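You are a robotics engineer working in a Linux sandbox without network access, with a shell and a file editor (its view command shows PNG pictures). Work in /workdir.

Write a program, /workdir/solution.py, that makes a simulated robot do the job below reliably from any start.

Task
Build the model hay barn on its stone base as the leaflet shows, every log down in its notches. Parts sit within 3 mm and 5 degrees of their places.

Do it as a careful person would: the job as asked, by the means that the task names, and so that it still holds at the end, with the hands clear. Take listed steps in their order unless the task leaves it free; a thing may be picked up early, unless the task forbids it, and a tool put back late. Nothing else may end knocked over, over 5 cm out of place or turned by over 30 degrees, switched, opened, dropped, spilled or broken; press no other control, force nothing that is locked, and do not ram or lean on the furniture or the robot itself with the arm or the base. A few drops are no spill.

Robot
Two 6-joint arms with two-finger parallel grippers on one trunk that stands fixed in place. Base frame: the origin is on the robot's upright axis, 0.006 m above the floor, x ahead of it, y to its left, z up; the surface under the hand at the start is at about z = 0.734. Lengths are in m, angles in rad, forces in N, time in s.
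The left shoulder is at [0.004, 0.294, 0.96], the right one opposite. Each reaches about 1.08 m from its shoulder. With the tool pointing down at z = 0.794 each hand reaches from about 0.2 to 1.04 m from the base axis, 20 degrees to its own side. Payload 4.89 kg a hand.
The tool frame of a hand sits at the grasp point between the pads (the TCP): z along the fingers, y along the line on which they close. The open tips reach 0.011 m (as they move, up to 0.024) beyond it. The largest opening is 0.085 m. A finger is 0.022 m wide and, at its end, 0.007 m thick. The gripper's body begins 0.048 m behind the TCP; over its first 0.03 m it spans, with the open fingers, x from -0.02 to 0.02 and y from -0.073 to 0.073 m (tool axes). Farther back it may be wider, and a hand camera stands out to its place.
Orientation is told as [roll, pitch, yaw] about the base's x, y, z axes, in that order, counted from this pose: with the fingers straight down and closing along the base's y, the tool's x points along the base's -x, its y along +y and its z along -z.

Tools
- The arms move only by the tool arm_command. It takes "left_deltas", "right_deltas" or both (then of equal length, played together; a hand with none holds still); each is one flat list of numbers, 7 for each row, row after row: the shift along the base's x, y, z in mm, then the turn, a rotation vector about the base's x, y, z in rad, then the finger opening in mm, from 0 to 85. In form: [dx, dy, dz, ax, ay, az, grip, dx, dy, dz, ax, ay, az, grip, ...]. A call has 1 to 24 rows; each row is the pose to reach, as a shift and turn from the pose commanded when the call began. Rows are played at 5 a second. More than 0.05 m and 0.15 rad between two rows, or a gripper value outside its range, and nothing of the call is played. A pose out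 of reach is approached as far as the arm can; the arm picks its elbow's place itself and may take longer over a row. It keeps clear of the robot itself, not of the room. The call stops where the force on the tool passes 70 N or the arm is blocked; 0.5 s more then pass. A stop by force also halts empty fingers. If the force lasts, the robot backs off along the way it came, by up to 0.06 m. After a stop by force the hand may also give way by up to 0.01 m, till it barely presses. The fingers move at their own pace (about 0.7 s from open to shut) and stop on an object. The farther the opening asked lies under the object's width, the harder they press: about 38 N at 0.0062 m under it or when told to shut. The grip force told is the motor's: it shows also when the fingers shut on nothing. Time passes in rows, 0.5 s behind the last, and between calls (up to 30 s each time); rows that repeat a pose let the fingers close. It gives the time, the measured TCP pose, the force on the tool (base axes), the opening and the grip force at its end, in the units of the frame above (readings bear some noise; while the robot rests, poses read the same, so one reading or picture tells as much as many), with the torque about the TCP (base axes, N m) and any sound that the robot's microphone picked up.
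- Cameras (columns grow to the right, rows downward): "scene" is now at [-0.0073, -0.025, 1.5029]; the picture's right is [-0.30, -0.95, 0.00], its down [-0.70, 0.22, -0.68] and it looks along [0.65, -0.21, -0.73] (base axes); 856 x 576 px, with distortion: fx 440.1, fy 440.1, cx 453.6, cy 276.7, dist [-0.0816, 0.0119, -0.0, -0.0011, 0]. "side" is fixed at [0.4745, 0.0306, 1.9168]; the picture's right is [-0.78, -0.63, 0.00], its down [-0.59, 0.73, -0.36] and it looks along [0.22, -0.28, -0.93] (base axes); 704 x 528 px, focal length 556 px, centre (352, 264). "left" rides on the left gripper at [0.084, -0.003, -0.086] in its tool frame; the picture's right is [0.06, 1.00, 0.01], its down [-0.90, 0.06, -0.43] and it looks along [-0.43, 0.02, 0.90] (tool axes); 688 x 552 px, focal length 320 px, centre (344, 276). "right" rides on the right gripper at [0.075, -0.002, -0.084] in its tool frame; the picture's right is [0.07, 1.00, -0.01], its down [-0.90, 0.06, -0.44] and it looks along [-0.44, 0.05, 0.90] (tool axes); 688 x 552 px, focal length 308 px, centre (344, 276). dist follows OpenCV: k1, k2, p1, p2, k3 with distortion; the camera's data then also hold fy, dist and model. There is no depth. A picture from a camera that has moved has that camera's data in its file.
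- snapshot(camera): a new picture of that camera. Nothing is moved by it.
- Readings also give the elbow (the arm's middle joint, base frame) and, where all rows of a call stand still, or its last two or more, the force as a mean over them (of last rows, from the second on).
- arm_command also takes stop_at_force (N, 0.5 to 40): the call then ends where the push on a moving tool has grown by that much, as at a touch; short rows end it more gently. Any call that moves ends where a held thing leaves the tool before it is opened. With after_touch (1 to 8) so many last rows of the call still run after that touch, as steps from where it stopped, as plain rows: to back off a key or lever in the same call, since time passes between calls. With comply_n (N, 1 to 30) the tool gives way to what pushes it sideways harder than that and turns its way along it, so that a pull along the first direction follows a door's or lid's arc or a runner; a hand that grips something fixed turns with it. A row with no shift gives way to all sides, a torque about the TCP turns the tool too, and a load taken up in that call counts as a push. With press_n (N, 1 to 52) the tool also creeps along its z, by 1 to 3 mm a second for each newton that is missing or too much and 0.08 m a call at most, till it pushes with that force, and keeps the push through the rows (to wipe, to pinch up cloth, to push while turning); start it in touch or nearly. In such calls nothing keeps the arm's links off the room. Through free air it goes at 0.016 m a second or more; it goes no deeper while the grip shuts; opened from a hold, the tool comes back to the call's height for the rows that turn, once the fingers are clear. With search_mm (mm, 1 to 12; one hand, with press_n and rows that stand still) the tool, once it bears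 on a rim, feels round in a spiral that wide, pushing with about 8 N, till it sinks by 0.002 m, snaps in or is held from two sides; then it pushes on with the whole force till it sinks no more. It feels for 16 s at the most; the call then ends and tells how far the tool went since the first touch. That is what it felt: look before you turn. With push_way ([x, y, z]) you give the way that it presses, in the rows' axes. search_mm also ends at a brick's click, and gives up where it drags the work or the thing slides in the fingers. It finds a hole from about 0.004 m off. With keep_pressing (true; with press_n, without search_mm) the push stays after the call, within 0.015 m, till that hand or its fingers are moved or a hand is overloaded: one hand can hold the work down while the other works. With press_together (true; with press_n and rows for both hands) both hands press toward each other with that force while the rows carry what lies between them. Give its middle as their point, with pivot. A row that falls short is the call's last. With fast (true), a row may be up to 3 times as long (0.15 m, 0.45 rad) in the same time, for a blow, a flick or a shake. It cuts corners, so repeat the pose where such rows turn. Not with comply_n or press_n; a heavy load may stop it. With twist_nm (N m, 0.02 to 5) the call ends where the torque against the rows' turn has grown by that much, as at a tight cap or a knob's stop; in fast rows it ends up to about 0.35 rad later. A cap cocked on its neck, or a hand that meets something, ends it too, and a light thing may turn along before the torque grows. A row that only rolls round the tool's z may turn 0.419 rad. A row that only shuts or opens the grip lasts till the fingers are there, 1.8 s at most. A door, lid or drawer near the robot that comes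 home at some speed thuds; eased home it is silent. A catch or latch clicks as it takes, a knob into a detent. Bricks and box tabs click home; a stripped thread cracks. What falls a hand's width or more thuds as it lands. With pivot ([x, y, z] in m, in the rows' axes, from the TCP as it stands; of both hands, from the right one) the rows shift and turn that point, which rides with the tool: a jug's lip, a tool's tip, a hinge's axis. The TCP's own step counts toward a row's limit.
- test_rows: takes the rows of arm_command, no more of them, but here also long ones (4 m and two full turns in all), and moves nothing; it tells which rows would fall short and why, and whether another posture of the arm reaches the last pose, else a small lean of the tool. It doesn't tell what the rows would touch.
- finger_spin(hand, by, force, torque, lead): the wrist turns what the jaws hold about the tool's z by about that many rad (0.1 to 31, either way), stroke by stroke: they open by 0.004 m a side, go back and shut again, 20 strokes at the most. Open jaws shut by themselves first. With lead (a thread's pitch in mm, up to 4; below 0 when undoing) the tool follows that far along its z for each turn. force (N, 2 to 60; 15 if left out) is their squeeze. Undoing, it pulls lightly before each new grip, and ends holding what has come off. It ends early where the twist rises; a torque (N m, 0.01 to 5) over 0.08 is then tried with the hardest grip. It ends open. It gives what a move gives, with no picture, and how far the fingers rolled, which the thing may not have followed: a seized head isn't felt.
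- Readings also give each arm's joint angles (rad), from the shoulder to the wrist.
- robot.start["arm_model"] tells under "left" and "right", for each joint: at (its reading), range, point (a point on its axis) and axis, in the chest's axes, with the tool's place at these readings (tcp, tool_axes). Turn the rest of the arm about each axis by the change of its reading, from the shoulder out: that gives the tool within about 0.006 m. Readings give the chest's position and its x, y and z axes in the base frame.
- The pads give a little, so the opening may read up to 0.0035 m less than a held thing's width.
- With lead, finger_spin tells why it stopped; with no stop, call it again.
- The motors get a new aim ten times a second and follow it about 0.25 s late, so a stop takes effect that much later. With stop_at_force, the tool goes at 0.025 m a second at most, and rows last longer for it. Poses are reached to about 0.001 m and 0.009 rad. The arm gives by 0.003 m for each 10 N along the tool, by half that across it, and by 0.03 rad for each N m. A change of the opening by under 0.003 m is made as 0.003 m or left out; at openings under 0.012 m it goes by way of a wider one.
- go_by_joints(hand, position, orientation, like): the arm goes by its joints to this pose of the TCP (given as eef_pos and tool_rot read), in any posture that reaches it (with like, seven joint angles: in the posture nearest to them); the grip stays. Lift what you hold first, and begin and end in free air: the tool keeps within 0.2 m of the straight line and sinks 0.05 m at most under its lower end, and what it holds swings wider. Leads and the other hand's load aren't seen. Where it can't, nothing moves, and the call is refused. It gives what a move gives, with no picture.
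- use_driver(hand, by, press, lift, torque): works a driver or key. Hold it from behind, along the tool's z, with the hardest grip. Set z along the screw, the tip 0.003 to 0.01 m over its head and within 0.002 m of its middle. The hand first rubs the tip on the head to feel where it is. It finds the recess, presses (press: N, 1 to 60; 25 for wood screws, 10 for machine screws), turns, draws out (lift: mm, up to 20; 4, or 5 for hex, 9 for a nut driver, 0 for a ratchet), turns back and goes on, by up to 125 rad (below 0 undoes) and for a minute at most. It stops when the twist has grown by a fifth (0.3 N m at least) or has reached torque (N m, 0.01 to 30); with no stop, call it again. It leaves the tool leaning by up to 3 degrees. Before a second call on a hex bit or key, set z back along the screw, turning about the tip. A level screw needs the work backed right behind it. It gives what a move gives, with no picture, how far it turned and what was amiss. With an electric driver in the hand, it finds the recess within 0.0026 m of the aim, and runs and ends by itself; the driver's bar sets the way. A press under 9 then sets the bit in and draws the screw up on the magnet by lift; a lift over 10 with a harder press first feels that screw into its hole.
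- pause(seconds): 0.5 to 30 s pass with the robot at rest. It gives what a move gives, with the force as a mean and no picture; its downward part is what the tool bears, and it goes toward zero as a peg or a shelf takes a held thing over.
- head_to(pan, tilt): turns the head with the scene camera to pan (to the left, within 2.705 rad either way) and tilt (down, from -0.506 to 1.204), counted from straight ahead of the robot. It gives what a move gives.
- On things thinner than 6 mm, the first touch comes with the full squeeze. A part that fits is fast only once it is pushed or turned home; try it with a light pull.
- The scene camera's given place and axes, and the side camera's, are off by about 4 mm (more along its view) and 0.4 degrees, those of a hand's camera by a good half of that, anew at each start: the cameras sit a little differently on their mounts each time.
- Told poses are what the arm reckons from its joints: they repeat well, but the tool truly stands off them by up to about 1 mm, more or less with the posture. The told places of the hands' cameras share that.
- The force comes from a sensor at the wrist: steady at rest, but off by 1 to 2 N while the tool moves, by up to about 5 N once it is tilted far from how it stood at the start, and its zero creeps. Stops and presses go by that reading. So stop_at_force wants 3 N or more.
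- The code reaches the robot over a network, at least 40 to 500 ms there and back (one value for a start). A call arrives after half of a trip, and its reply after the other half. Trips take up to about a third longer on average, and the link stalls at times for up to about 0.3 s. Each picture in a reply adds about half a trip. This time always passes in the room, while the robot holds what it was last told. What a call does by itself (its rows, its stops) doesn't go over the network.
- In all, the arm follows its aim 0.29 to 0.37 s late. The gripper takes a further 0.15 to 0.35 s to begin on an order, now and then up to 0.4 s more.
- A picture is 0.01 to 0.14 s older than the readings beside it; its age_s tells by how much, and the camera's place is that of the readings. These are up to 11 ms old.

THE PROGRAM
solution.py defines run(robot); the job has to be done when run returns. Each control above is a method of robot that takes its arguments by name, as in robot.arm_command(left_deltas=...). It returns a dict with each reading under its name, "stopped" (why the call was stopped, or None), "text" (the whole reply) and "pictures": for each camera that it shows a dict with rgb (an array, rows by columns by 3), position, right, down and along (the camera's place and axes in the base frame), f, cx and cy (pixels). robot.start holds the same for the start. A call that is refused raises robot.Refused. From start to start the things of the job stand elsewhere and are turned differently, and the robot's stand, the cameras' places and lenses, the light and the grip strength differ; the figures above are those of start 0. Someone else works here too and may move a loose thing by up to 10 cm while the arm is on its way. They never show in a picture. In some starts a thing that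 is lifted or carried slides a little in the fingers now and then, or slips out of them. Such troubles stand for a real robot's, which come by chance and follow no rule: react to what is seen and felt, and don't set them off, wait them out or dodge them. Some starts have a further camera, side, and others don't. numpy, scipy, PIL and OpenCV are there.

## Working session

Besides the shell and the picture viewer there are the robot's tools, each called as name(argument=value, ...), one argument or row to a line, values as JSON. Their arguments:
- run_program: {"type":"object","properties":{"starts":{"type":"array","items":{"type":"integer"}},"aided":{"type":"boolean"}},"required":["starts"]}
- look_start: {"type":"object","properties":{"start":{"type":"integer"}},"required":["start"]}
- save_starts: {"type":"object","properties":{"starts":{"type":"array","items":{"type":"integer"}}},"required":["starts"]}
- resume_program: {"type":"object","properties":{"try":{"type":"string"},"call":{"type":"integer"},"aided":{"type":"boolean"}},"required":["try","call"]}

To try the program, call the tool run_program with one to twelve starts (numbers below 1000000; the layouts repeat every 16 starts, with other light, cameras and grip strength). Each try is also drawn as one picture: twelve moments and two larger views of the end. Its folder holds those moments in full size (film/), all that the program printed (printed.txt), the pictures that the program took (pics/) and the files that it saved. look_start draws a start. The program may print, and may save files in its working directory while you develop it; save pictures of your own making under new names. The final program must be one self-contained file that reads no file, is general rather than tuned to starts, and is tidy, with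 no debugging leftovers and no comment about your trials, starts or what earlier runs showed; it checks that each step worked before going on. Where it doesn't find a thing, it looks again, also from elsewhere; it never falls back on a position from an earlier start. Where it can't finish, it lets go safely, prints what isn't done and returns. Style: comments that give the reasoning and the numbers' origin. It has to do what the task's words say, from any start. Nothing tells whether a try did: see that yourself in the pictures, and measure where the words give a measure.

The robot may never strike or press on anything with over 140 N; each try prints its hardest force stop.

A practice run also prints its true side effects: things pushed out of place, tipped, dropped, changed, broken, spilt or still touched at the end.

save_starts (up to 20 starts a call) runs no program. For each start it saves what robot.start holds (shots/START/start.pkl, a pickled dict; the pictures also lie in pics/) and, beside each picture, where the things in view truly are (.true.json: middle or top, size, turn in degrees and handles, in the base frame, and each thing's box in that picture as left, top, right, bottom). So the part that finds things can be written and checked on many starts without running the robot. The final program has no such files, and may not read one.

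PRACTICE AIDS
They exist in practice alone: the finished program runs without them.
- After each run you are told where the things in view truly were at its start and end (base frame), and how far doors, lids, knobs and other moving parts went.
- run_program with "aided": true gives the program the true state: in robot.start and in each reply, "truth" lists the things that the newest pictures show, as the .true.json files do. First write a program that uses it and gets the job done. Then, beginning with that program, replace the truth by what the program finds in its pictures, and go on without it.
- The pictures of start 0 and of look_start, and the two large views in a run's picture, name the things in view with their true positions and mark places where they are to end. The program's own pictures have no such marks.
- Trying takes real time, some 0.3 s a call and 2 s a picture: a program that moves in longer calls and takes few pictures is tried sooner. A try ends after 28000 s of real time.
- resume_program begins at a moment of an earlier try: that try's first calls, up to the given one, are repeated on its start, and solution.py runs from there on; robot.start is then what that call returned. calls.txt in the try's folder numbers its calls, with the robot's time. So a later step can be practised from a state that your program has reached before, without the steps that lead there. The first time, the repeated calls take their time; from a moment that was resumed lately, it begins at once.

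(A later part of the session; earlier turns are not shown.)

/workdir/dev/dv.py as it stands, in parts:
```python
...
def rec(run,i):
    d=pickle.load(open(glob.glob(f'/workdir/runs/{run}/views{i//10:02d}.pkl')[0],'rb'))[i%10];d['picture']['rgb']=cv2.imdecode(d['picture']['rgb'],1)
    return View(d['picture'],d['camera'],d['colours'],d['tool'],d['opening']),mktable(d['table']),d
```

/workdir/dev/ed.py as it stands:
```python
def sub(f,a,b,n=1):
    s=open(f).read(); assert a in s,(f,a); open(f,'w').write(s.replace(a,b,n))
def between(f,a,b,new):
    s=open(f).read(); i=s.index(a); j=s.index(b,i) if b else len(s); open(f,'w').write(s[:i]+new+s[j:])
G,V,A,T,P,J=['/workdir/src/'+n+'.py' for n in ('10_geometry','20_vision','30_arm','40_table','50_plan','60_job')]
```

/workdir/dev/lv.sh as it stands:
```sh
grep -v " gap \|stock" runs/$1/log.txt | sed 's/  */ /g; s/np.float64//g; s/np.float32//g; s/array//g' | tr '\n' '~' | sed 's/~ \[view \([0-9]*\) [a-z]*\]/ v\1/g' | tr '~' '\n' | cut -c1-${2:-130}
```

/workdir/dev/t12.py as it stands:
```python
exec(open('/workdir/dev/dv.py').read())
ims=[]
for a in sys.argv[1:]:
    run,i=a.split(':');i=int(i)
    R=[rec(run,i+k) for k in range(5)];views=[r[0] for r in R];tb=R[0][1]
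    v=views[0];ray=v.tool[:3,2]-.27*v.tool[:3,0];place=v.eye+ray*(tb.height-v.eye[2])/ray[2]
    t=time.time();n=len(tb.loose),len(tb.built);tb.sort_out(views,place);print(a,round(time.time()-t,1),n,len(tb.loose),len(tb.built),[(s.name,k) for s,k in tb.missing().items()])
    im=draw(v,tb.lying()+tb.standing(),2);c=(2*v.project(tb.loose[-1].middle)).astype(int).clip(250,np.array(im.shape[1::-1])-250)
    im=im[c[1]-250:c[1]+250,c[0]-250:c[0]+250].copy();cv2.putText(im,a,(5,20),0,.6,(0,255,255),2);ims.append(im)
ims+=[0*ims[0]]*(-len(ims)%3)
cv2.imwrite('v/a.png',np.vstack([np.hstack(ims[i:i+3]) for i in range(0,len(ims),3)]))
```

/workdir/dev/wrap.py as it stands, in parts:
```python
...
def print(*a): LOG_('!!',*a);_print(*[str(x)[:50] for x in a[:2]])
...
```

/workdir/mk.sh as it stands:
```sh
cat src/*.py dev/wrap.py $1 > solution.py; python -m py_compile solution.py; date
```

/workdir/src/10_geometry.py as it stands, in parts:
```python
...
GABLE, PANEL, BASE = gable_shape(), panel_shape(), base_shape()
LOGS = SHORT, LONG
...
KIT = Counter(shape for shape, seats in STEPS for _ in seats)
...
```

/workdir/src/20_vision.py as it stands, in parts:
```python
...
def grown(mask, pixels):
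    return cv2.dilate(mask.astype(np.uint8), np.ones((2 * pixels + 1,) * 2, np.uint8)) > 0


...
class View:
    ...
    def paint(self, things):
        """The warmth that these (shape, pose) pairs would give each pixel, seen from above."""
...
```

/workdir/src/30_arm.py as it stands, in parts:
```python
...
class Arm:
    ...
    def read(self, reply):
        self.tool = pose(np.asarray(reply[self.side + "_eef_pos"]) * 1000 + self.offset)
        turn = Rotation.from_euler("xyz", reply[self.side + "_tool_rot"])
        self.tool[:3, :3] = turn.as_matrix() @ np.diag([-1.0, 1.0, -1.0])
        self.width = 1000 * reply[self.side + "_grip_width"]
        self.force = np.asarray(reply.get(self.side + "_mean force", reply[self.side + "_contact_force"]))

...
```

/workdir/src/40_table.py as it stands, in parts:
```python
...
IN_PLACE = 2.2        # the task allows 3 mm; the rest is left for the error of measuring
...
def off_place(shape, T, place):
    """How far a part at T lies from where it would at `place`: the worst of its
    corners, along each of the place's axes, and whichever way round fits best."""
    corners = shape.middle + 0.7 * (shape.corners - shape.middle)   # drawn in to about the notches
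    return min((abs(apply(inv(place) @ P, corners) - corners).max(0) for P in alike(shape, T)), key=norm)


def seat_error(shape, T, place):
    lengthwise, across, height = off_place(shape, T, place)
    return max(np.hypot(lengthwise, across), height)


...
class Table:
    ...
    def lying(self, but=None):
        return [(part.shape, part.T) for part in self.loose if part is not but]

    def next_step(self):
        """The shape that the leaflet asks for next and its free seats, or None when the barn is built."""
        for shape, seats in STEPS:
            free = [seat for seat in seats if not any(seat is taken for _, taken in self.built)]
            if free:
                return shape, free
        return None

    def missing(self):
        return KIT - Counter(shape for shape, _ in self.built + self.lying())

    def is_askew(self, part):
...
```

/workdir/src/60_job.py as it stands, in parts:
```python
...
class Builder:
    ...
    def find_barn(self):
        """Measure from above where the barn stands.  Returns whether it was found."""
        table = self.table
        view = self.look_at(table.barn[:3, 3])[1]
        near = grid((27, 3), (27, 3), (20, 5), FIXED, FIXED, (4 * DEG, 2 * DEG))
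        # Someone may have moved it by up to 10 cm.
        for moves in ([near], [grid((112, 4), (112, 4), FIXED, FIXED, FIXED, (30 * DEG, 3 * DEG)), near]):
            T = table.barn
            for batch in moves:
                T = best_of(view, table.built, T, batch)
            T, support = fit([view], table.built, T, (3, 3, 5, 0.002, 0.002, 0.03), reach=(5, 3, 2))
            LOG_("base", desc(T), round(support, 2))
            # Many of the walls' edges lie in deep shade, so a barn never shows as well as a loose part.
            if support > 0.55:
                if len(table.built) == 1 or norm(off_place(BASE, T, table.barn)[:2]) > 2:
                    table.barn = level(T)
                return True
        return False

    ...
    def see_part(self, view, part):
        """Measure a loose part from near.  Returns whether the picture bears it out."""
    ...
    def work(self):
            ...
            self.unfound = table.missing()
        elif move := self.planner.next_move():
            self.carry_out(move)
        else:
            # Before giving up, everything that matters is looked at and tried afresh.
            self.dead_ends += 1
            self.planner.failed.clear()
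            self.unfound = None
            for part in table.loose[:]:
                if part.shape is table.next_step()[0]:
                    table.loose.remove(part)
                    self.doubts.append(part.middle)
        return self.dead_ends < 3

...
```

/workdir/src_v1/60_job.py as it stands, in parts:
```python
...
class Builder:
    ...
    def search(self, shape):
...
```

```bash
cd /workdir && export OMP_NUM_THREADS=1; S=$(cat /tmp/studies); A=$(echo $S | cut -d' ' -f1-14); B=$(echo $S | cut -d' ' -f15-); (python dev/t12.py $A > /tmp/a.txt 2>&1 & python dev/t12.py $B > /tmp/b.txt 2>&1; wait; cat /tmp/a.txt /tmp/b.txt | sed 's/  */ /g; s/np.float64//g; s/array//g')
```

```text
 stray 3441 1.01 [('long log', ([ 723.71, -365.53, 748.35, 0.76, -0.42, -3.64]), 0.88)]
011_start15:44 4.2 (10, 7) 11 7 []
 stray 3722 0.97 [('long log', ([ 720.43, -476.13, 747.18, -0.23, -0.36, 18.92]), 0.81)]
011_start15:57 4.0 (9, 8) 10 8 []
 stray 9875 0.45 [('roof panel', ([ 968.37, -192.19, 747.23, 0.54, -0.53, 72.61]), 0.86)]
011_start15:119 5.3 (1, 16) 2 16 []
 stray 3564 1.0 [('long log', ([ 903.36, -331.61, 743.28, 89.8 , 0.35, -45.08]), 0.91)]
011_start3:72 4.1 (2, 15) 3 15 []
 stray 4272 0.98 [('long log', ([491.26, -35.15, 732.03, 0.43, 0.11, 38.39]), 0.84)]
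011_start3:81 4.4 (2, 15) 3 15 []
 stray 3386 0.96 [('long log', ([644.06, 226.33, 732.74, 0.63, 0.05, -8.11]), 0.86)]
012_start12:10 4.2 (16, 1) 17 1 []
 stray 3352 0.96 [('long log', ([897.15, 459.02, 735.97, 0.6 , -0.09, 11.68]), 0.92)]
012_start5:10 4.9 (16, 1) 17 1 []
 stray 3378 1.05 [('long log', ([870.45, 139.37, 733.58, 0.38, -0.09, -6.13]), 0.92)]
012_start6:11 5.2 (16, 1) 17 1 []
 stray 3139 0.99 [('long log', ([649.82, -65. , 742.21, 90.06, 0.41, 9.26]), 0.84)]
013_start10:208 4.9 (7, 10) 8 10 []
 stray 4486 0.69 [('gable', ([491.08, 306.11, 741.45, -89.92, -0.17, 75.21]), 0.89)]
013_start10:227 4.8 (4, 13) 5 13 []
 stray 3743 1.01 [('long log', ([ 650.53, -617.09, 731.91, 0.45, -0.38, -4.92]), 0.93)]
013_start12:39 4.3 (10, 8) 10 8 []
 stray 10775 0.46 [('roof panel', ([884.85, 127.29, 730.29, -0.09, 0.21, 73.26]), 0.84)]
013_start12:87 4.6 (0, 17) 1 17 []
 stray 10761 0.46 [('roof panel', ([884.69, 127.44, 730.8 , 0.04, 0.27, 73.21]), (0.81))]
013_start12:93 4.7 (0, 17) 1 17 []
 stray 2699 0.98 [('short log', ([ 650.59, -565.98, 747.83, 0.01, 0.07, 4.02]), 0.85)]
013_start13:10 5.1 (16, 1) 17 1 []
 stray 3555 0.97 [('long log', ([ 650.45, -433.88, 747.92, 0.73, 0.55, -16.56]), 0.89)]
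013_start13:25 4.4 (14, 3) 15 3 []
 stray 2406 0.97 [('short log', ([ 710.24, -822.94, 758.01, 90.03, 0.26, 6.25]), 0.93)]
013_start13:57 4.3 (8, 9) 9 9 []
 stray 3461 1.0 [('long log', ([ 650.98, -452.26, 757.56, 89.51, 0.52, -3. ]), 0.81)]
013_start13:83 4.8 (5, 12) 6 12 []
 stray 10135 0.4 [('roof panel', ([865.3 , -7.73, 745.57, -0.42, 0.7 , -10.8 ]), 0.86)]
013_start13:120 4.6 (0, 17) 1 17 []
 stray 10592 0.43 [('roof panel', ([944.67, 385.89, 735.26, 0.05, -0.03, 54.91]), 0.86)]
013_start5:75 4.5 (1, 16) 2 16 []
 stray 6192 0.45 [('roof panel', ([1004.44, 2.76, 736.01, -0.36, 0.39, -76.81]), 0.89)]
013_start5:88 5.7 (0, 17) 1 17 []
 stray 8177 0.45 [('roof panel', ([1004.92, 2.73, 735.34, -0.4 , 0.15, -76.97]), 0.89)]
013_start5:93 4.8 (0, 17) 1 17 []
 stray 6200 0.45 [('roof panel', ([1004.9 , 2.91, 735.46, -0.29, 0.31, -76.85]), 0.91)]
013_start5:102 5.9 (0, 17) 1 17 []
 stray 10558 0.47 [('roof panel', ([944.52, 300.49, 731.3 , 0.09, -0.02, 59.63]), 0.83)]
013_start6:92 4.6 (0, 17) 1 17 []
 stray 2545 0.96 [('short log', ([641.08, 138.1 , 749.61, -0.64, -1.12, 13.93]), 0.84)]
013_start7:42 3.9 (8, 9) 9 9 []
 stray 10814 0.5 [('roof panel', ([953.36, 148.64, 736.12, 0.12, -0.3 , 64.23]), (0.73))]
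013_start9:78 4.2 (0, 17) 1 17 []
 stray 10781 0.5 [('roof panel', ([915.59, 203.57, 736.1 , -0.06, -0.26, 65.88]), 0.84)]
013_start9:84 3.8 (0, 17) 1 17 []
 stray 10606 0.48 [('roof panel', ([517.26, -36.23, 737. , -0.08, 0.04, 64.77]), 0.89)]
013_start9:94 5.1 (0, 17) 1 17 []
```

```bash
cd /workdir && cat > dev/t22.py <<'E'
exec(open('/workdir/dev/dv.py').read())
import re
out=[]
def LOG_(*a): out.append(a)
_l=likeliest
def likeliest(view,found,others):
    images = [view.paint([*others, entry[1:]]) for entry in found]
    differ = view.clear & ~grown(np.ptp(images, axis=0) == 0, 1)
    size = 50 + np.count_nonzero(view.paint([found[0][1:]]) * view.clear)
    global SC;SC=np.array([e[0]-2*abs(image - view.warmth.clip(0, 1))[differ].sum() / size for e,image in zip(found,images)])
    return _l(view,found,others)
for run in sys.argv[1:]:
    L=open(f'/workdir/runs/{run}/log.txt').read().split('\n');M=[];t=time.time()
    for k,l in enumerate(L):
        m=re.search(r'\[view (\d+)',l)
        if not m or not L[k+1].startswith(' pick') or ',' not in L[k+1] or len(M)>17: continue
        i=int(m.group(1));v,tb,d=rec(run,i)
        p=min((p for p in tb.loose if p.shape in LOGS),key=lambda p:norm(p.middle-v.tool[:3,3]),default=None)
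        if p is None or norm((p.middle-v.tool[:3,3])[:2])>90: continue
        b=Builder.__new__(Builder);b.table=tb;ok=b.see_part(v,p);s=np.sort(SC)
        if ok: M.append(s[-1]-s[-2])
        if not ok or SC.argmax() or M[-1]<.1: print(run,i,ok,*out[-1],SC)
    print(run,np.sort(M),round((time.time()-t)/len(M),1),flush=True)
E
export OMP_NUM_THREADS=1;(python dev/t22.py 013_start5 013_start6 013_start7 013_start8 013_start9 > /tmp/a.txt 2>&1 & python dev/t22.py 013_start10 013_start11 013_start12 013_start13 013_start14 > /tmp/b.txt 2>&1; wait; cat /tmp/a.txt /tmp/b.txt | sed 's/  */ /g; s/np.float64//g; s/array//g')
```

```text
013_start5 18 True pick False True [-0.55 1.27 -0.16 0.01 -0.02 -0.06] [0.84, 0.75, 0.99, 0.84] [-0.4 -0.33 0.93 0.54]
013_start5 23 True pick False True [-0.47 -0.04 0.76 -0.01 -0.04 -0.03] [0.84, 0.66, 0.99, 0.8] [-0.34 -0.36 0.93 0.51]
013_start5 36 True pick False True [ 0.35 0.18 0.67 -0. 0.01 -0.07] [0.8, 0.69, 0.95, 0.82] [-0.26 -0.49 0.91 0.56]
013_start5 41 True pick False True [-0.07 0.34 0.22 0.01 0.04 -0.02] [0.75, 0.65, 0.96, 0.79] [-0.58 -0.78 0.9 0.48]
013_start5 53 True pick False True [ 0.04 0.06 -0.07 -0.01 -0. -0.04] [0.77, 0.74, 0.94, 0.86] [-0.36 0.02 0.86 0.53]
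013_start5 58 True pick False True [-0.05 0.22 0.1 0.01 -0.01 -0.02] [0.74, 0.73, 0.92, 0.76] [ 0.55 -0.3 0.83 0.57]
013_start5 70 True pick False True [ 0.01 0.58 0.65 -0. 0.02 0.12] [0.7, 0.67, 0.91, 0.74] [-1.26 -1.36 0.85 0.34]
013_start5 [0.19 0.22 0.25 0.27 0.28 0.3 0.33 0.33 0.35 0.39 0.42 0.42 0.51] 1.6
013_start6 18 True pick False True [ 1.04 0.18 0.07 -0.02 -0. -0.06] [0.8, 0.68, 0.95, 0.82] [-0.38 -0.34 0.91 0.54]
013_start6 23 True pick False True [ 3.18 0.52 -0.73 -0. -0.06 -0.12] [0.87, 0.67, 0.97, 0.76] [-0.11 -0.25 0.91 0.48]
013_start6 37 True pick True True [ 0.17 -0.6 0.23 -1.73 -0.14 0.03] [0.85, 0.83, 0.66, 0.58] [0.84 0.82 0.43 0.36]
013_start6 41 True pick False True [-0.11 0.21 -0.22 -0.03 -0.02 0.11] [0.84, 0.67, 0.97, 0.82] [-0.4 -0.4 0.91 0.52]
013_start6 45 True pick False True [-0.45 -0.13 -0.06 -0. -0.01 -0.06] [0.81, 0.73, 0.98, 0.82] [-0.19 -0.32 0.96 0.6 ]
013_start6 56 True pick False True [ 0.91 0.18 -0.23 -0.01 0. -0.06] [0.65, 0.56, 0.95, 0.79] [0.57 0.38 0.93 0.71]
013_start6 62 True pick False True [-1.38 -0.32 -1.64 0. 0.23 -0.39] [0.83, 0.74, 0.96, 0.78] [-0.14 -0.35 0.93 0.52]
013_start6 66 True pick False True [ 0.4 0.01 0.02 -0.01 -0. 0.13] [0.8, 0.7, 0.95, 0.83] [-0.48 0.02 0.9 0.55]
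013_start6 79 True pick False True [-0.05 0.75 0.05 0.02 0.02 -0.01] [0.83, 0.67, 0.98, 0.81] [-0.46 -0.43 0.94 0.49]
013_start6 83 True pick True True [-1.32 1.88 -1.42 0.09 -0.54 -0.01] [0.82, 0.88, 0.9, 0.82] [0.34 0.32 0.9 0.77]
013_start6 [0.02 0.13 0.14 0.15 0.19 0.21 0.22 0.22 0.27 0.34 0.35 0.36 0.36 0.39 0.4 0.43 0.44] 1.2
013_start7 17 True pick False True [ 0.5 -0.69 -0.02 0.02 0.12 0.01] [0.77, 0.63, 0.95, 0.77] [-0.52 -0.08 0.88 0.42]
013_start7 21 True pick False True [-0.51 1.27 1.06 0.02 0.03 0.27] [0.75, 0.56, 0.95, 0.76] [-0.52 -0.7 0.85 0.42]
013_start7 33 True pick False True [ 0.12 -0.49 0.38 0.02 0.07 -0.04] [0.81, 0.71, 1.0, 0.82] [-0.48 -0.05 0.94 0.5 ]
013_start7 37 True pick False True [-0.05 -0.14 0.15 0.01 0.08 -0.02] [0.75, 0.58, 0.95, 0.79] [-0.52 -0.26 0.85 0.44]
013_start7 41 False pick False True [-25.82 -3.76 11.04 90.01 0. 2.28] [0.2, 0.24, 0.17, 0.23] [ 0.01 0.09 -0.21 -0.24]
013_start7 57 True pick False True [ 0.15 0.41 0.64 -0.01 -0.04 0.04] [0.79, 0.67, 0.98, 0.78] [-0.49 -0.66 0.9 0.43]
013_start7 62 True pick False True [-0.09 0.43 0.43 -0.01 -0.03 0.01] [0.73, 0.74, 0.98, 0.88] [-0.45 -0.53 0.92 0.57]
013_start7 74 True pick False True [ 0.18 -0.92 0.45 -0. 0.06 -0.04] [0.75, 0.61, 0.95, 0.74] [-0.77 -0.58 0.9 0.42]
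013_start7 [0.28 0.28 0.28 0.29 0.3 0.35 0.36 0.41 0.43 0.44 0.46 0.47 0.47] 1.7
013_start8 19 True pick False True [ 0.29 -0.49 -0.28 0.04 0.11 0.04] [0.82, 0.67, 0.86, 0.83] [-0.31 -0.05 0.79 0.5 ]
013_start8 23 True pick False True [-0.23 0.13 -0.1 -0.04 -0.08 -0.02] [0.85, 0.7, 0.96, 0.81] [-0.29 -0.5 0.92 0.52]
013_start8 36 True pick False True [ 0.44 0.56 -0.31 0.03 0.11 -0.11] [0.86, 0.66, 0.97, 0.79] [-0.27 -0.58 0.93 0.53]
013_start8 40 True pick False True [-0.66 -0.16 -0.06 0.05 0.09 -0.09] [0.82, 0.62, 0.89, 0.82] [-0.27 -0.36 0.8 0.52]
013_start8 53 True pick False True [-1.1 0.23 0.62 0.05 -0. 0.04] [0.84, 0.59, 0.93, 0.8] [-0.31 -0.39 0.79 0.46]
013_start8 57 True pick False True [ 0.08 -0.25 0.07 0.02 0.1 0.12] [0.86, 0.68, 0.95, 0.79] [-0.32 -0.5 0.89 0.49]
013_start8 71 True pick False True [-1.12 -0.09 -0.65 0.01 0.21 -0.07] [0.85, 0.69, 0.91, 0.76] [-0.29 -0.55 0.87 0.48]
013_start8 [0.18 0.23 0.23 0.24 0.24 0.27 0.29 0.29 0.33 0.39 0.39 0.4 0.4 ] 1.5
013_start9 17 True pick False True [-0.44 0.77 0.74 -0. 0.04 -0.02] [0.83, 0.69, 0.94, 0.81] [-0.21 -0.02 0.88 0.55]
013_start9 21 True pick False True [ 0.15 -0.2 0.83 -0.03 -0.02 0.04] [0.76, 0.63, 0.9, 0.73] [-0.34 -0.08 0.85 0.45]
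013_start9 35 True pick False True [-0.12 -0.25 0.21 0.01 0.01 -0.03] [0.85, 0.7, 0.97, 0.8] [-0.14 -0.34 0.93 0.57]
013_start9 39 True pick False True [ 0.28 -0.92 0.88 0. 0.1 0.03] [0.86, 0.68, 0.98, 0.8] [-0.16 -0.38 0.94 0.55]
013_start9 52 True pick False True [ 0.65 -0.44 0.7 -0. 0.05 -0.03] [0.8, 0.69, 0.93, 0.79] [-0.18 -0.37 0.91 0.57]
013_start9 56 True pick False True [-0.23 1.21 0.81 -0.01 -0.06 0.02] [0.81, 0.68, 0.95, 0.82] [-0.3 -0.03 0.91 0.58]
013_start9 68 True pick False True [ 0.7 -1.2 0.71 0. 0.08 0.07] [0.83, 0.63, 0.97, 0.82] [-0.25 -0.28 0.92 0.57]
013_start9 [0.19 0.22 0.22 0.26 0.29 0.29 0.33 0.33 0.34 0.35 0.36 0.38 0.39] 1.6
013_start10 20 True pick False True [-0.45 0.88 0.73 0. 0.04 -0.16] [0.76, 0.59, 0.93, 0.82] [-0.41 -0.37 0.86 0.53]
013_start10 25 True pick False True [ 0.17 -0.01 0.15 -0.02 -0.05 -0.01] [0.83, 0.71, 0.96, 0.82] [-0.26 -0.42 0.9 0.55]
013_start10 38 True pick False True [-0.34 0.23 0.16 0.02 0.02 0.03] [0.83, 0.7, 0.94, 0.8] [-0.26 -0.52 0.89 0.54]
013_start10 42 True pick False True [ 0.18 0.54 0.93 0. -0.05 0.02] [0.77, 0.62, 0.97, 0.78] [-0.32 -0.09 0.92 0.5 ]
013_start10 67 True pick False False [24.49 0.6 1.08 0.01 -0.11 0.42] [0.72, 0.6, 0.97, 0.79] [ 0.02 -0.2 0.94 0.61]
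013_start10 71 True pick False False [-12.37 0.1 0.2 -0. 0.02 -0.01] [0.79, 0.65, 0.97, 0.78] [-0.45 -0.65 0.92 0.49]
013_start10 75 True pick False False [-22.24 -0.01 0.34 0.01 0.01 0. ] [0.86, 0.69, 1.0, 0.8] [-0.44 -0.69 0.95 0.5 ]
013_start10 79 True pick False False [-22.58 0.03 0.42 -0. -0.01 0.02] [0.83, 0.68, 0.95, 0.74] [-0.47 -0.7 0.9 0.44]
013_start10 83 True pick False False [-22.56 0. 0.39 -0.01 -0.01 -0.02] [0.84, 0.68, 0.96, 0.75] [-0.46 -0.7 0.91 0.45]
013_start10 87 True pick False False [-22.73 0.18 0.55 -0.01 -0. 0.04] [0.75, 0.67, 0.89, 0.8] [-0.6 -0.72 0.85 0.49]
013_start10 90 True pick False True [-1.45 0.27 0.28 0.09 -0.02 -0.06] [0.65, 0.67, 0.92, 0.85] [0.58 0.58 0.91 0.83]
013_start10 91 True pick False False [-21.42 0.26 -0.28 -0.02 0.1 0.02] [0.78, 0.66, 0.92, 0.75] [-0.52 -0.71 0.86 0.45]
013_start10 94 True pick False True [ 0.38 0.17 -0.2 0. 0. 0.04] [0.78, 0.73, 0.88, 0.77] [0.78 0.72 0.88 0.76]
013_start10 [0.08 0.1 0.24 0.24 0.25 0.29 0.3 0.33 0.33 0.35 0.35 0.36 0.41 0.42 0.43 0.45 0.46 0.47] 1.5
013_start11 17 True pick False True [ 0.26 0.6 0.35 -0.01 -0.01 0.04] [0.84, 0.65, 0.96, 0.77] [-0.13 -0.41 0.93 0.55]
013_start11 21 True pick False True [ 0.47 -0.31 0.42 0.02 0.03 0.05] [0.79, 0.67, 0.96, 0.76] [-0.16 -0.33 0.9 0.51]
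013_start11 33 True pick False True [ 0.69 0.99 0.91 0. -0.03 -0.04] [0.78, 0.78, 0.98, 0.88] [-0.16 0.08 0.94 0.64]
013_start11 37 True pick False True [-0.68 0.54 -0.31 0.03 0.08 -0.01] [0.78, 0.66, 0.9, 0.78] [-0.2 -0.04 0.8 0.48]
013_start11 49 True pick False True [ 0.2 0.34 0.17 0. 0.02 -0.01] [0.82, 0.71, 0.91, 0.83] [-0.14 -0.29 0.87 0.6 ]
013_start11 53 True pick False True [-0.43 0.21 0.11 0. 0.03 -0.01] [0.72, 0.66, 0.91, 0.76] [0.57 0.37 0.9 0.62]
013_start11 65 True pick False True [ 0.46 0.19 0.25 -0.01 0.07 0.12] [0.74, 0.59, 0.88, 0.73] [ 0.54 -0.46 0.83 0.55]
013_start11 [0.23 0.26 0.27 0.27 0.28 0.28 0.29 0.29 0.32 0.32 0.33 0.38 0.38] 1.5
013_start12 17 True pick False True [ 0.95 -0.37 0.38 -0.03 -0.03 -0.11] [0.73, 0.66, 0.92, 0.74] [-0.39 -0.56 0.88 0.48]
013_start12 22 True pick False True [ 0.38 -0.27 0.24 -0.04 -0.07 -0.04] [0.76, 0.66, 0.93, 0.79] [-0.3 -0.52 0.88 0.54]
013_start12 34 True pick False True [-0.43 -0.61 0.66 -0.02 -0.06 -0.02] [0.76, 0.66, 0.97, 0.78] [-0.36 -0.58 0.91 0.47]
013_start12 38 True pick False True [ 0.05 -0.51 0.05 -0.01 -0.06 0.17] [0.79, 0.65, 0.96, 0.77] [-0.39 -0.57 0.91 0.5 ]
013_start12 44 True pick False True [ 0.05 0.47 0.13 0.01 0.13 -0.07] [0.8, 0.73, 0.98, 0.79] [-0.38 -0.51 0.95 0.53]
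013_start12 57 True pick False True [0.02 0.46 0.55 0.01 0.03 0.02] [0.75, 0.7, 0.95, 0.76] [-0.37 -0.46 0.9 0.5 ]
013_start12 62 True pick False True [ 0.89 -0.32 0.52 0.01 0.01 -0.15] [0.67, 0.56, 0.91, 0.79] [-0.95 -0.73 0.85 0.52]
013_start12 74 True pick False True [ 0.43 0.51 -0.02 0.03 -0.01 0.2 ] [0.83, 0.62, 0.91, 0.83] [0.52 0.29 0.9 0.73]
013_start12 78 True pick False True [ 0.02 0.11 0.21 -0.02 -0.06 -0.06] [0.69, 0.62, 0.85, 0.7] [-0.47 -0.61 0.83 0.44]
013_start12 [0.17 0.18 0.25 0.26 0.28 0.3 0.3 0.32 0.34 0.38 0.4 0.4 0.41 0.42 0.44] 1.5
013_start13 24 False pick False False [-35.66 8.72 0.65 0.01 0.03 -0.49] [0.61, 0.62, 0.52, 0.51] [ 0.37 0.29 0.02 -0.03]
013_start13 30 True pick False True [ 0.33 -0.45 -0.43 -0.03 0.04 0. ] [0.76, 0.65, 0.89, 0.76] [-0.21 -0.42 0.85 0.53]
013_start13 34 True pick False True [-0.05 0.77 0.84 0.02 -0.01 -0.01] [0.69, 0.61, 0.9, 0.77] [-0.31 -0.25 0.84 0.5 ]
013_start13 46 True pick False True [ 0.15 0.19 0.28 0.02 -0.05 0.04] [0.82, 0.61, 0.93, 0.75] [-0.18 -0.07 0.89 0.5 ]
013_start13 51 True pick False True [-0.28 0.44 0.22 0.03 -0.03 -0.29] [0.77, 0.67, 0.92, 0.77] [-0.32 -0.48 0.87 0.49]
013_start13 76 True pick False True [-0.25 -0.14 0.19 -0.03 -0.09 -0.02] [0.78, 0.65, 0.96, 0.75] [-0.21 -0.43 0.91 0.51]
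013_start13 81 True pick False True [ 0.69 0.82 -0.75 0.01 0.22 0.08] [0.83, 0.66, 0.95, 0.76] [-0.11 -0.38 0.9 0.51]
013_start13 88 True pick False True [ 0.45 1.23 0.43 -0.03 0.04 0.11] [0.69, 0.61, 0.82, 0.69] [-0.29 -0.45 0.76 0.43]
013_start13 100 True pick True True [-0.41 1.36 0.04 1.3 0.04 -0.5 ] [0.72, 0.61, 0.88, 0.73] [ 0.26 -0.18 0.8 0.51]
013_start13 106 True pick False True [-0.77 -0.13 0.22 0.01 -0.06 0.25] [0.72, 0.66, 0.9, 0.76] [-0.23 -0.4 0.84 0.5 ]
013_start13 [0.26 0.27 0.28 0.29 0.29 0.29 0.3 0.3 0.32 0.33 0.34 0.34 0.34 0.35 0.38 0.39 0.39 0.4 ] 1.6
013_start14 17 True pick False True [ 1.03 -0.11 0.55 -0.01 0.09 -0.12] [0.85, 0.66, 0.96, 0.84] [-0.19 -0.41 0.93 0.61]
013_start14 21 True pick False True [ 1.62 0.81 0.86 -0.01 0.07 -0.09] [0.89, 0.74, 0.94, 0.82] [-0.15 -0.33 0.9 0.59]
013_start14 33 True pick False True [ 1.02 0.45 0.58 -0. 0.08 -0.08] [0.83, 0.68, 0.95, 0.8] [-0.18 -0.45 0.93 0.58]
013_start14 38 True pick False True [ 1.18 -0.04 0.94 0.01 -0.12 0.05] [0.82, 0.67, 0.91, 0.81] [-0.18 -0.37 0.87 0.57]
013_start14 50 True pick False True [ 0.64 -0.49 0.45 0.01 -0.12 0.02] [0.82, 0.71, 0.92, 0.84] [-0.17 -0.04 0.84 0.57]
013_start14 55 True pick False True [ 0.89 -1.27 0.7 0. 0.09 0.1 ] [0.82, 0.68, 0.94, 0.83] [-0.11 -0.08 0.89 0.59]
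013_start14 67 True pick False True [ 1.26 -0.4 0.34 -0.01 0.05 0.03] [0.81, 0.71, 0.94, 0.81] [-0.13 -0.33 0.92 0.59]
013_start14 [0.16 0.17 0.23 0.26 0.27 0.28 0.3 0.3 0.32 0.32 0.33 0.33 0.35] 1.5
```

```bash
cd /workdir && cat > /tmp/e.py <<'E'
exec(open('/workdir/dev/ed.py').read())
sub(J,'''            # Many of the walls' edges lie in deep shade, so a barn never shows as well as a loose part.
            if support > 0.55:
                if len(table.built) == 1 or norm(off_place(BASE, T, table.barn)[:2]) > 2:
''','''            # Many of the walls' edges lie in deep shade, so a barn never shows as well as its bare base.
            if support > (0.55 if table.built[1:] else 0.68):
                if seat_error(BASE, T, table.barn) > IN_PLACE:
''')
sub(J,'''            for part in table.loose[:]:
                if part.shape is table.next_step()[0]:
''','''            suspect = [table.next_step()[0], *(table.counts() - KIT)]
            for part in table.loose[:]:
                if part.shape in suspect:
''')
sub(T,'''    def missing(self):
        return KIT - Counter(shape for shape, _ in self.built + self.lying())
''','''    def counts(self):
        return Counter(shape for shape, _ in self.built + self.lying())

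    def missing(self):
        return KIT - self.counts()
''')
E
python /tmp/e.py; sh mk.sh
```

```text
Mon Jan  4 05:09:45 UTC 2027
```

run_program(
  starts=[5,6,7,10],
)

```text
start 5: the program ran to its end; ended at 841 s after 346 calls; force stops 0; side effects: none; picture: runs/015_start5/film.png
truly, at the start (base frame, m): barn base middle [0.848, -0.06, 0.753], turned -86.0 degrees; short log middle [0.823, 0.112, 0.748], turned -163.0 degrees; short log middle [0.743, -0.509, 0.748], turned 65.0 degrees; long log middle [0.676, 0.019, 0.748], turned -73.0 degrees; long log middle [0.765, -0.258, 0.748], turned 1.0 degrees; short log middle [1.07, -0.456, 0.748], turned 9.0 degrees; short log middle [0.945, -0.42, 0.748], turned 106.0 degrees; long log middle [0.791, -0.342, 0.748], turned -9.0 degrees; long log middle [0.841, 0.253, 0.748], turned -8.0 degrees; short log middle [0.831, 0.211, 0.748], turned 173.0 degrees; short log middle [0.895, -0.612, 0.748], turned -170.0 degrees; long log middle [0.866, 0.443, 0.748], turned -168.0 degrees; long log middle [0.781, -0.409, 0.748], turned 1.0 degrees; long log middle [1.089, -0.514, 0.748], turned -176.0 degrees; gable middle [0.848, 0.31, 0.759], turned -4.0 degrees; roof panel middle [1.09, 0.338, 0.747], turned -122.0 degrees
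truly, at the end (base frame, m): barn base middle [0.848, -0.06, 0.753], turned -86.0 degrees; short log middle [0.844, 0.005, 0.769], turned -176.0 degrees; short log middle [0.852, -0.127, 0.792], turned 4.0 degrees; long log middle [0.804, -0.064, 0.78], turned -87.0 degrees; long log middle [0.892, -0.058, 0.78], turned 93.0 degrees; short log middle [0.844, 0.005, 0.814], turned 3.0 degrees; short log middle [0.852, -0.127, 0.769], turned -176.0 degrees; long log middle [0.804, -0.063, 0.803], turned 93.0 degrees; long log middle [0.803, -0.063, 0.826], turned -87.0 degrees; short log middle [0.844, 0.005, 0.792], turned -177.0 degrees; short log middle [0.851, -0.127, 0.814], turned -177.0 degrees; long log middle [0.891, -0.058, 0.826], turned 93.0 degrees; long log middle [0.891, -0.058, 0.803], turned 93.0 degrees; long log middle [0.847, -0.061, 0.871], turned -87.0 degrees; gable middle [0.843, 0.005, 0.848], turned 3.0 degrees; roof panel middle [0.793, -0.064, 0.864], turned 93.0 degrees
the roof panel is 3.3 mm off its place
The barn is built.

start 6: the program ran to its end; ended at 691 s after 342 calls; force stops 0; side effects: none; picture: runs/015_start6/film.png
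truly, at the start (base frame, m): barn base middle [0.71, -0.114, 0.749], turned -85.0 degrees; short log middle [0.757, 0.055, 0.744], turned 179.0 degrees; short log middle [0.609, -0.572, 0.744], turned 24.0 degrees; long log middle [0.632, -0.404, 0.744], turned -9.0 degrees; long log middle [0.803, -0.654, 0.744], turned -175.0 degrees; short log middle [0.884, -0.538, 0.744], turned -1.0 degrees; short log middle [0.952, -0.382, 0.744], turned -2.0 degrees; long log middle [0.713, -0.281, 0.744], turned -6.0 degrees; long log middle [0.75, 0.205, 0.744], turned -179.0 degrees; short log middle [0.922, -0.474, 0.744], turned -19.0 degrees; short log middle [0.621, -0.444, 0.744], turned -9.0 degrees; long log middle [0.833, 0.144, 0.744], turned -6.0 degrees; long log middle [0.747, 0.099, 0.744], turned -4.0 degrees; long log middle [0.721, -0.329, 0.744], turned 177.0 degrees; gable middle [0.695, 0.28, 0.755], turned 13.0 degrees; roof panel middle [1.037, 0.217, 0.743], turned 91.0 degrees
truly, at the end (base frame, m): barn base middle [0.71, -0.114, 0.749], turned -85.0 degrees; short log middle [0.705, -0.048, 0.766], turned -175.0 degrees; short log middle [0.716, -0.18, 0.811], turned 5.0 degrees; long log middle [0.667, -0.118, 0.822], turned 95.0 degrees; long log middle [0.711, -0.114, 0.867], turned -85.0 degrees; short log middle [0.706, -0.048, 0.788], turned 5.0 degrees; short log middle [0.715, -0.18, 0.766], turned 5.0 degrees; long log middle [0.667, -0.118, 0.777], turned 94.0 degrees; long log middle [0.754, -0.11, 0.822], turned 95.0 degrees; short log middle [0.715, -0.18, 0.788], turned 5.0 degrees; short log middle [0.705, -0.048, 0.811], turned 5.0 degrees; long log middle [0.754, -0.111, 0.8], turned -85.0 degrees; long log middle [0.754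, -0.11, 0.777], turned -85.0 degrees; long log middle [0.667, -0.118, 0.8], turned -85.0 degrees; gable middle [0.705, -0.048, 0.845], turned 5.0 degrees; roof panel middle [0.658, -0.118, 0.861], turned -85.0 degrees
The barn is built.

start 7: the program ran to its end; ended at 761 s after 340 calls; force stops 0; side effects: none; picture: runs/015_start7/film.png
truly, at the start (base frame, m): barn base middle [0.598, -0.173, 0.766], turned -18.0 degrees; short log middle [1.018, -0.519, 0.761], turned 180.0 degrees; short log middle [0.741, -0.007, 0.761], turned -179.0 degrees; long log middle [0.966, -0.468, 0.761], turned 10.0 degrees; long log middle [0.724, -0.37, 0.761], turned 10.0 degrees; short log middle [0.694, 0.176, 0.761], turned -166.0 degrees; short log middle [0.726, 0.11, 0.761], turned 7.0 degrees; long log middle [0.741, -0.311, 0.761], turned 15.0 degrees; long log middle [0.883, -0.634, 0.761], turned 180.0 degrees; short log middle [0.659, -0.434, 0.761], turned -5.0 degrees; short log middle [0.728, -0.478, 0.761], turned 4.0 degrees; long log middle [0.732, -0.532, 0.761], turned -168.0 degrees; long log middle [0.711, 0.059, 0.761], turned 13.0 degrees; long log middle [0.828, -0.581, 0.761], turned 179.0 degrees; gable middle [0.597, 0.233, 0.772], turned -1.0 degrees; roof panel middle [0.928, 0.184, 0.76], turned 34.0 degrees
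truly, at the end (base frame, m): barn base middle [0.598, -0.173, 0.766], turned -18.0 degrees; short log middle [0.659, -0.195, 0.828], turned -108.0 degrees; short log middle [0.66, -0.194, 0.782], turned -108.0 degrees; long log middle [0.596, -0.174, 0.884], turned -18.0 degrees; long log middle [0.583, -0.217, 0.816], turned -18.0 degrees; short log middle [0.533, -0.155, 0.828], turned -108.0 degrees; short log middle [0.534, -0.154, 0.805], turned 72.0 degrees; long log middle [0.584, -0.216, 0.794], turned -18.0 degrees; long log middle [0.61, -0.133, 0.839], turned 162.0 degrees; short log middle [0.534, -0.154, 0.782], turned 72.0 degrees; short log middle [0.659, -0.195, 0.805], turned 72.0 degrees; long log middle [0.609, -0.133, 0.816], turned 162.0 degrees; long log middle [0.61, -0.132, 0.794], turned -18.0 degrees; long log middle [0.583, -0.217, 0.839], turned 162.0 degrees; gable middle [0.533, -0.154, 0.862], turned -108.0 degrees; roof panel middle [0.58, -0.225, 0.877], turned -18.0 degrees
the gable isn't in its seat
The barn is built.

start 10: the program ran to its end; ended at 619 s after 310 calls; force stops 0; side effects: none; picture: runs/015_start10/film.png
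truly, at the start (base frame, m): barn base middle [0.612, 0.061, 0.747], turned 13.0 degrees; short log middle [0.998, -0.243, 0.742], turned -14.0 degrees; short log middle [0.533, -0.25, 0.742], turned 179.0 degrees; long log middle [0.774, -0.465, 0.742], turned -156.0 degrees; long log middle [0.852, -0.178, 0.742], turned -81.0 degrees; short log middle [0.665, 0.406, 0.742], turned 3.0 degrees; short log middle [0.72, -0.406, 0.742], turned 9.0 degrees; long log middle [0.711, -0.13, 0.742], turned -3.0 degrees; long log middle [1.034, -0.431, 0.742], turned 174.0 degrees; short log middle [0.696, -0.179, 0.742], turned -9.0 degrees; short log middle [0.687, 0.226, 0.742], turned -180.0 degrees; long log middle [0.673, 0.339, 0.742], turned 9.0 degrees; long log middle [0.689, 0.271, 0.742], turned -1.0 degrees; long log middle [0.738, -0.299, 0.742], turned -163.0 degrees; gable middle [0.513, 0.302, 0.753], turned 78.0 degrees; roof panel middle [0.883, 0.398, 0.741], turned 92.0 degrees
truly, at the end (base frame, m): barn base middle [0.612, 0.061, 0.747], turned 13.0 degrees; short log middle [0.677, 0.075, 0.808], turned 103.0 degrees; short log middle [0.548, 0.047, 0.786], turned 103.0 degrees; long log middle [0.603, 0.104, 0.82], turned -167.0 degrees; long log middle [0.622, 0.018, 0.82], turned 13.0 degrees; short log middle [0.677, 0.076, 0.786], turned -77.0 degrees; short log middle [0.548, 0.047, 0.808], turned 103.0 degrees; long log middle [0.622, 0.018, 0.774], turned 13.0 degrees; long log middle [0.612, 0.061, 0.865], turned -167.0 degrees; short log middle [0.548, 0.047, 0.763], turned -77.0 degrees; short log middle [0.677, 0.076, 0.763], turned 103.0 degrees; long log middle [0.603, 0.104, 0.797], turned 13.0 degrees; long log middle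 [0.603, 0.104, 0.774], turned 13.0 degrees; long log middle [0.622, 0.018, 0.797], turned -167.0 degrees; gable middle [0.547, 0.047, 0.842], turned 103.0 degrees; roof panel middle [0.6, 0.114, 0.858], turned 13.0 degrees
The barn is built.
```

```bash
cd /workdir; grep -h "calibrated" runs/015_*/log.txt | sed 's/  */ /g'; sh dev/lv.sh 015_start5 | tail -48; echo; sh dev/lv.sh 015_start7 | grep -B9 -A12 "isn't in its"
```

```text
calibrated left 6 [-0.6 0. -0. ] [0.4 0. ] [1.1 0.5] 0.29
calibrated right 6 [-0.6 -0.2 0.9] [0.6 0.2] [-1.6 1.2] 0.28
calibrated left 6 [-0.2 0.8 -0.7] [ 0.8 -0.3] [0.1 1.9] 0.23
calibrated right 6 [-0.3 0.4 0.4] [ 0.1 -0. ] [-0. 1.2] 0.25
calibrated left 6 [-0.8 3.2 -2.3] [0.4 0.1] [-0.2 -0. ] 0.29
calibrated right 6 [-0.5 1.5 -0.4] [0.1 0.3] [1. 3.4] 0.32
calibrated left 6 [-0.4 0.2 -0.4] [0.4 0.5] [-0.1 0.7] 0.25
calibrated right 6 [-0.6 -0.3 0.2] [-0. 0.4] [ 0.6 -1.6] 0.29
 base [-0. -0. -0. 0.] 0.89 True lean [-0.1 -0. -0. -0.2] 0.9
 done [ 0.5 0.2 -0.1 0.1 -0.2 -0.3] 0.95 0.8
long log right (0, 0, -32, 0) [1088. -515.] seat 481.9 v79
 pick False True [0.7 0.2 0.2 0. 0.1 0.1] [0.73, 0.66, 0.95, 0.73]
 gripped 630.2 22.0 [0.2 0.5 0.4] v80
 held [ 1.1 -0. 0.5 0. -0.3 0. ] 0.78 22.0 v81
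 held [-0.5 0.1 0.2 0.2 0. -0. ] 0.82 22.0
 base [0. 0. 0. 0.] 0.0 False lean [-0. 0.6 0.5 -0.7] 0.86
 down [-0.2 -0. -0.2 -0. 0. 0.5] [ 0.5 -0.4 2.1] v82
 base [0. 0. 0. 0.] 0.0 False lean [-0.1 0.6 0.3 -0.6] 0.88
 done [-0.2 0.9 0.2 0.1 0.1 -0.3] 0.87 1.3
slide roof panel left [1085. 336.9 781.6 -174.4 39.7 -175.8] [-153.3 45.7 0. ] v83
 pick False True [-0.2 -0.6 -0.1 -0.1 0. -0.1] [0.79]
 touch [-0.4 -0. -1.1 -0.2 -0.2 -0.1] [-0.4 0.1 1. ] [ 0.4 -0.2 0.6]
 slid [-153.3 45. 1. ] [ 2.1 -0.4 3.3] v84 v85 v86 v87 v88
 stray 10470 0.41 [('roof panel', ([941.2, 384.2, 735.6, -0.3, 0.3, 25.3]), 0.95)]
studied [936.9 382.8 745.5] 2 16 []
roof panel left (0, -14, 0, 0) [941. 384.] seat 692.6 v89
 pick False True [-0.1 -0.4 0.3 0.1 -0.2 0. ] [0.97]
 gripped 709.8 12.0 [-0.1 0.2 0.5] v90
 held [-0.2 -0.2 0.8 0.2 0.3 0.1] 0.94 12.0 v91
 held [-0. -0. -0.2 -0.1 0.2 0. ] 0.95 12.0
 base [0. 0. 0. 0.] 0.0 False lean [-0.1 0.7 0.2 -0.4] 0.94
 down [-0.1 -0.2 -1.1 0. 0.2 -0.2] [-0.2 0.3 2.4]
 shift [-0.4 0.5 0. ] [ 0.3 -0.5 -0.9] [-0.4 0.2 2.4] v92
 base [ 0. 0.2 0. -0.1] 0.93 True lean [-0.3 0.3 0. -0.5] 0.93
 done [ 0. 0.2 -0.5 0.1 0.4 -0.5] 0.93 1.0
slide roof panel left [984.7 70.2 780.1 160.9 6. 86.5] [-68.7 302.3 0. ] v93
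 pick False True [ 1.3 0.8 1.1 -0.1 0.1 0. ] [0.88]
 touch [ 0.3 0.4 -0.7 -0.3 -0. 0. ] [0.1 0.3 0.8] [-0.1 -0.2 1.5]
 slid [-68.7 301.2 1.2] [ 0.2 -2.6 3.4] v94 v95 v96 v97 v98
 stray 10515 0.41 [('roof panel', ([934.3, 304.4, 734.6, -0.1, -0.1, -77.4]), 0.86)]
studied [934.1 303.6 744.9] 1 17 []
roof panel left (0, -14, 48, 0) [934. 304.] seat 771.9 v99
 pick False True [ 1.2 -0.6 0.4 -0. -0. 0. ] [0.91]
 gripped 790.0 12.0 [-1.6 -3.3 2.1] v100
 held [ 0.1 -0.2 1.2 -0. -0. 0.2] 0.97 12.0 v101
 held [ 0.2 -0.1 0. 0.1 0.1 -0.1] 0.99 12.0
 base [ 0. -0. 0. -0.] 0.0 False lean [-0.2 -0.2 1.6 -0.5] 0.91
 down [ 0.6 0.3 -2. 0.1 0.1 0. ] [-1.3 -3.2 3.2] v102
 base [ 0. -0. 0. -0.] 0.0 False lean [-0.5 0.8 0.7 -0.5] 0.9
 done [ 1.4 0.2 -2.9 0.4 -0.1 -1. ] 0.88 3.3
!! the roof panel is 3.3 mm off its place v103 v104 v105 v106 v107
 stray 15870 0.47 [('roof panel', ([896.2, -57.6, 854.4, -22.2, -0.3, -87.4]), 0.72)]
studied [899.6 -58.6 862. ] 0 18 [] v108
base [846.8 -60.9 736.5 -0.1 -0. 92.9] 0.87
!! The barn is built.
cpu 78.486360083

 held [ 0. -0. -0. -0.1 -0. -0. ] 0.97 22.1
 push [ 0.1 -0.3 5.1 -0.6 -0.4 -0.2] [-0.1 0.1 6.5] v82
 held [ 0. -0. 0. -0.1 -0.1 0. ] 0.93 22.1
 base [ 0.1 -0.2 0. -0.1] 0.91 True lean [ 0.9 0.1 0. -0.6] 0.91
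 down [ 0.2 -0.9 5.9 -0.5 -0.2 -0.2] [-0.2 0.3 0.2] v83
 held [ 0. 0. 0. 0.1 -0.1 -0. ] 0.97 22.1
 push [ 0.4 -0.9 5.6 -0.7 -0.5 -0.3] [0.1 0.4 6.5] v84
 base [-0.1 -0. 0. 0. ] 0.81 True lean [ 0.9 0.2 0.2 -0.4] 0.87
 done [-6.8 3.5 1.4 1.7 -0.5 -0.8] 0.45 8.4
!! the gable isn't in its seat v85
base [ 596. -174.3 750.4 -0.2 0.4 162.2] 0.64 v86 v87 v88 v89 v90
 stray 11561 0.85 [('gable', ([ 648.8, -191. , 843.9, 21.4, -0.2, 73.9]), 0.84)]
studied [ 597.6 -172.7 749.9] 4 14 []
gable right (0, 0, 0, 0) [ 649. -191.] seat 611.2 v91
 pick True True [-0.3 -0.1 -0.1 -0.1 -0.2 -0.1] [0.99]
 gripped 628.8 22.1 [ 1. 1.1 -0.4] v92
 held [ 0.9 0.3 -0.5 -0.4 -0. -0.2] 0.84 22.1 v93
 held [-0.4 0. 0.3 0.1 -0. 0. ] 0.96 22.1
 base [-0.5 -1.4 0. 0.1] 0.86 True lean [ 1.2 0.7 -0.2 0.2] 0.89
 down [ 0.3 0. 0. 0.1 -0. -0.1] [-0.1 0. 0.5]
 shift [ 0.8 -1.5 0. ] [-0.8 0.2 -0.1] [-1.3 -0.1 0. ] v94
 base [-0.5 -1. 0. 0. ] 0.83 True lean [0.6 1. 0.1 0.2] 0.88
```

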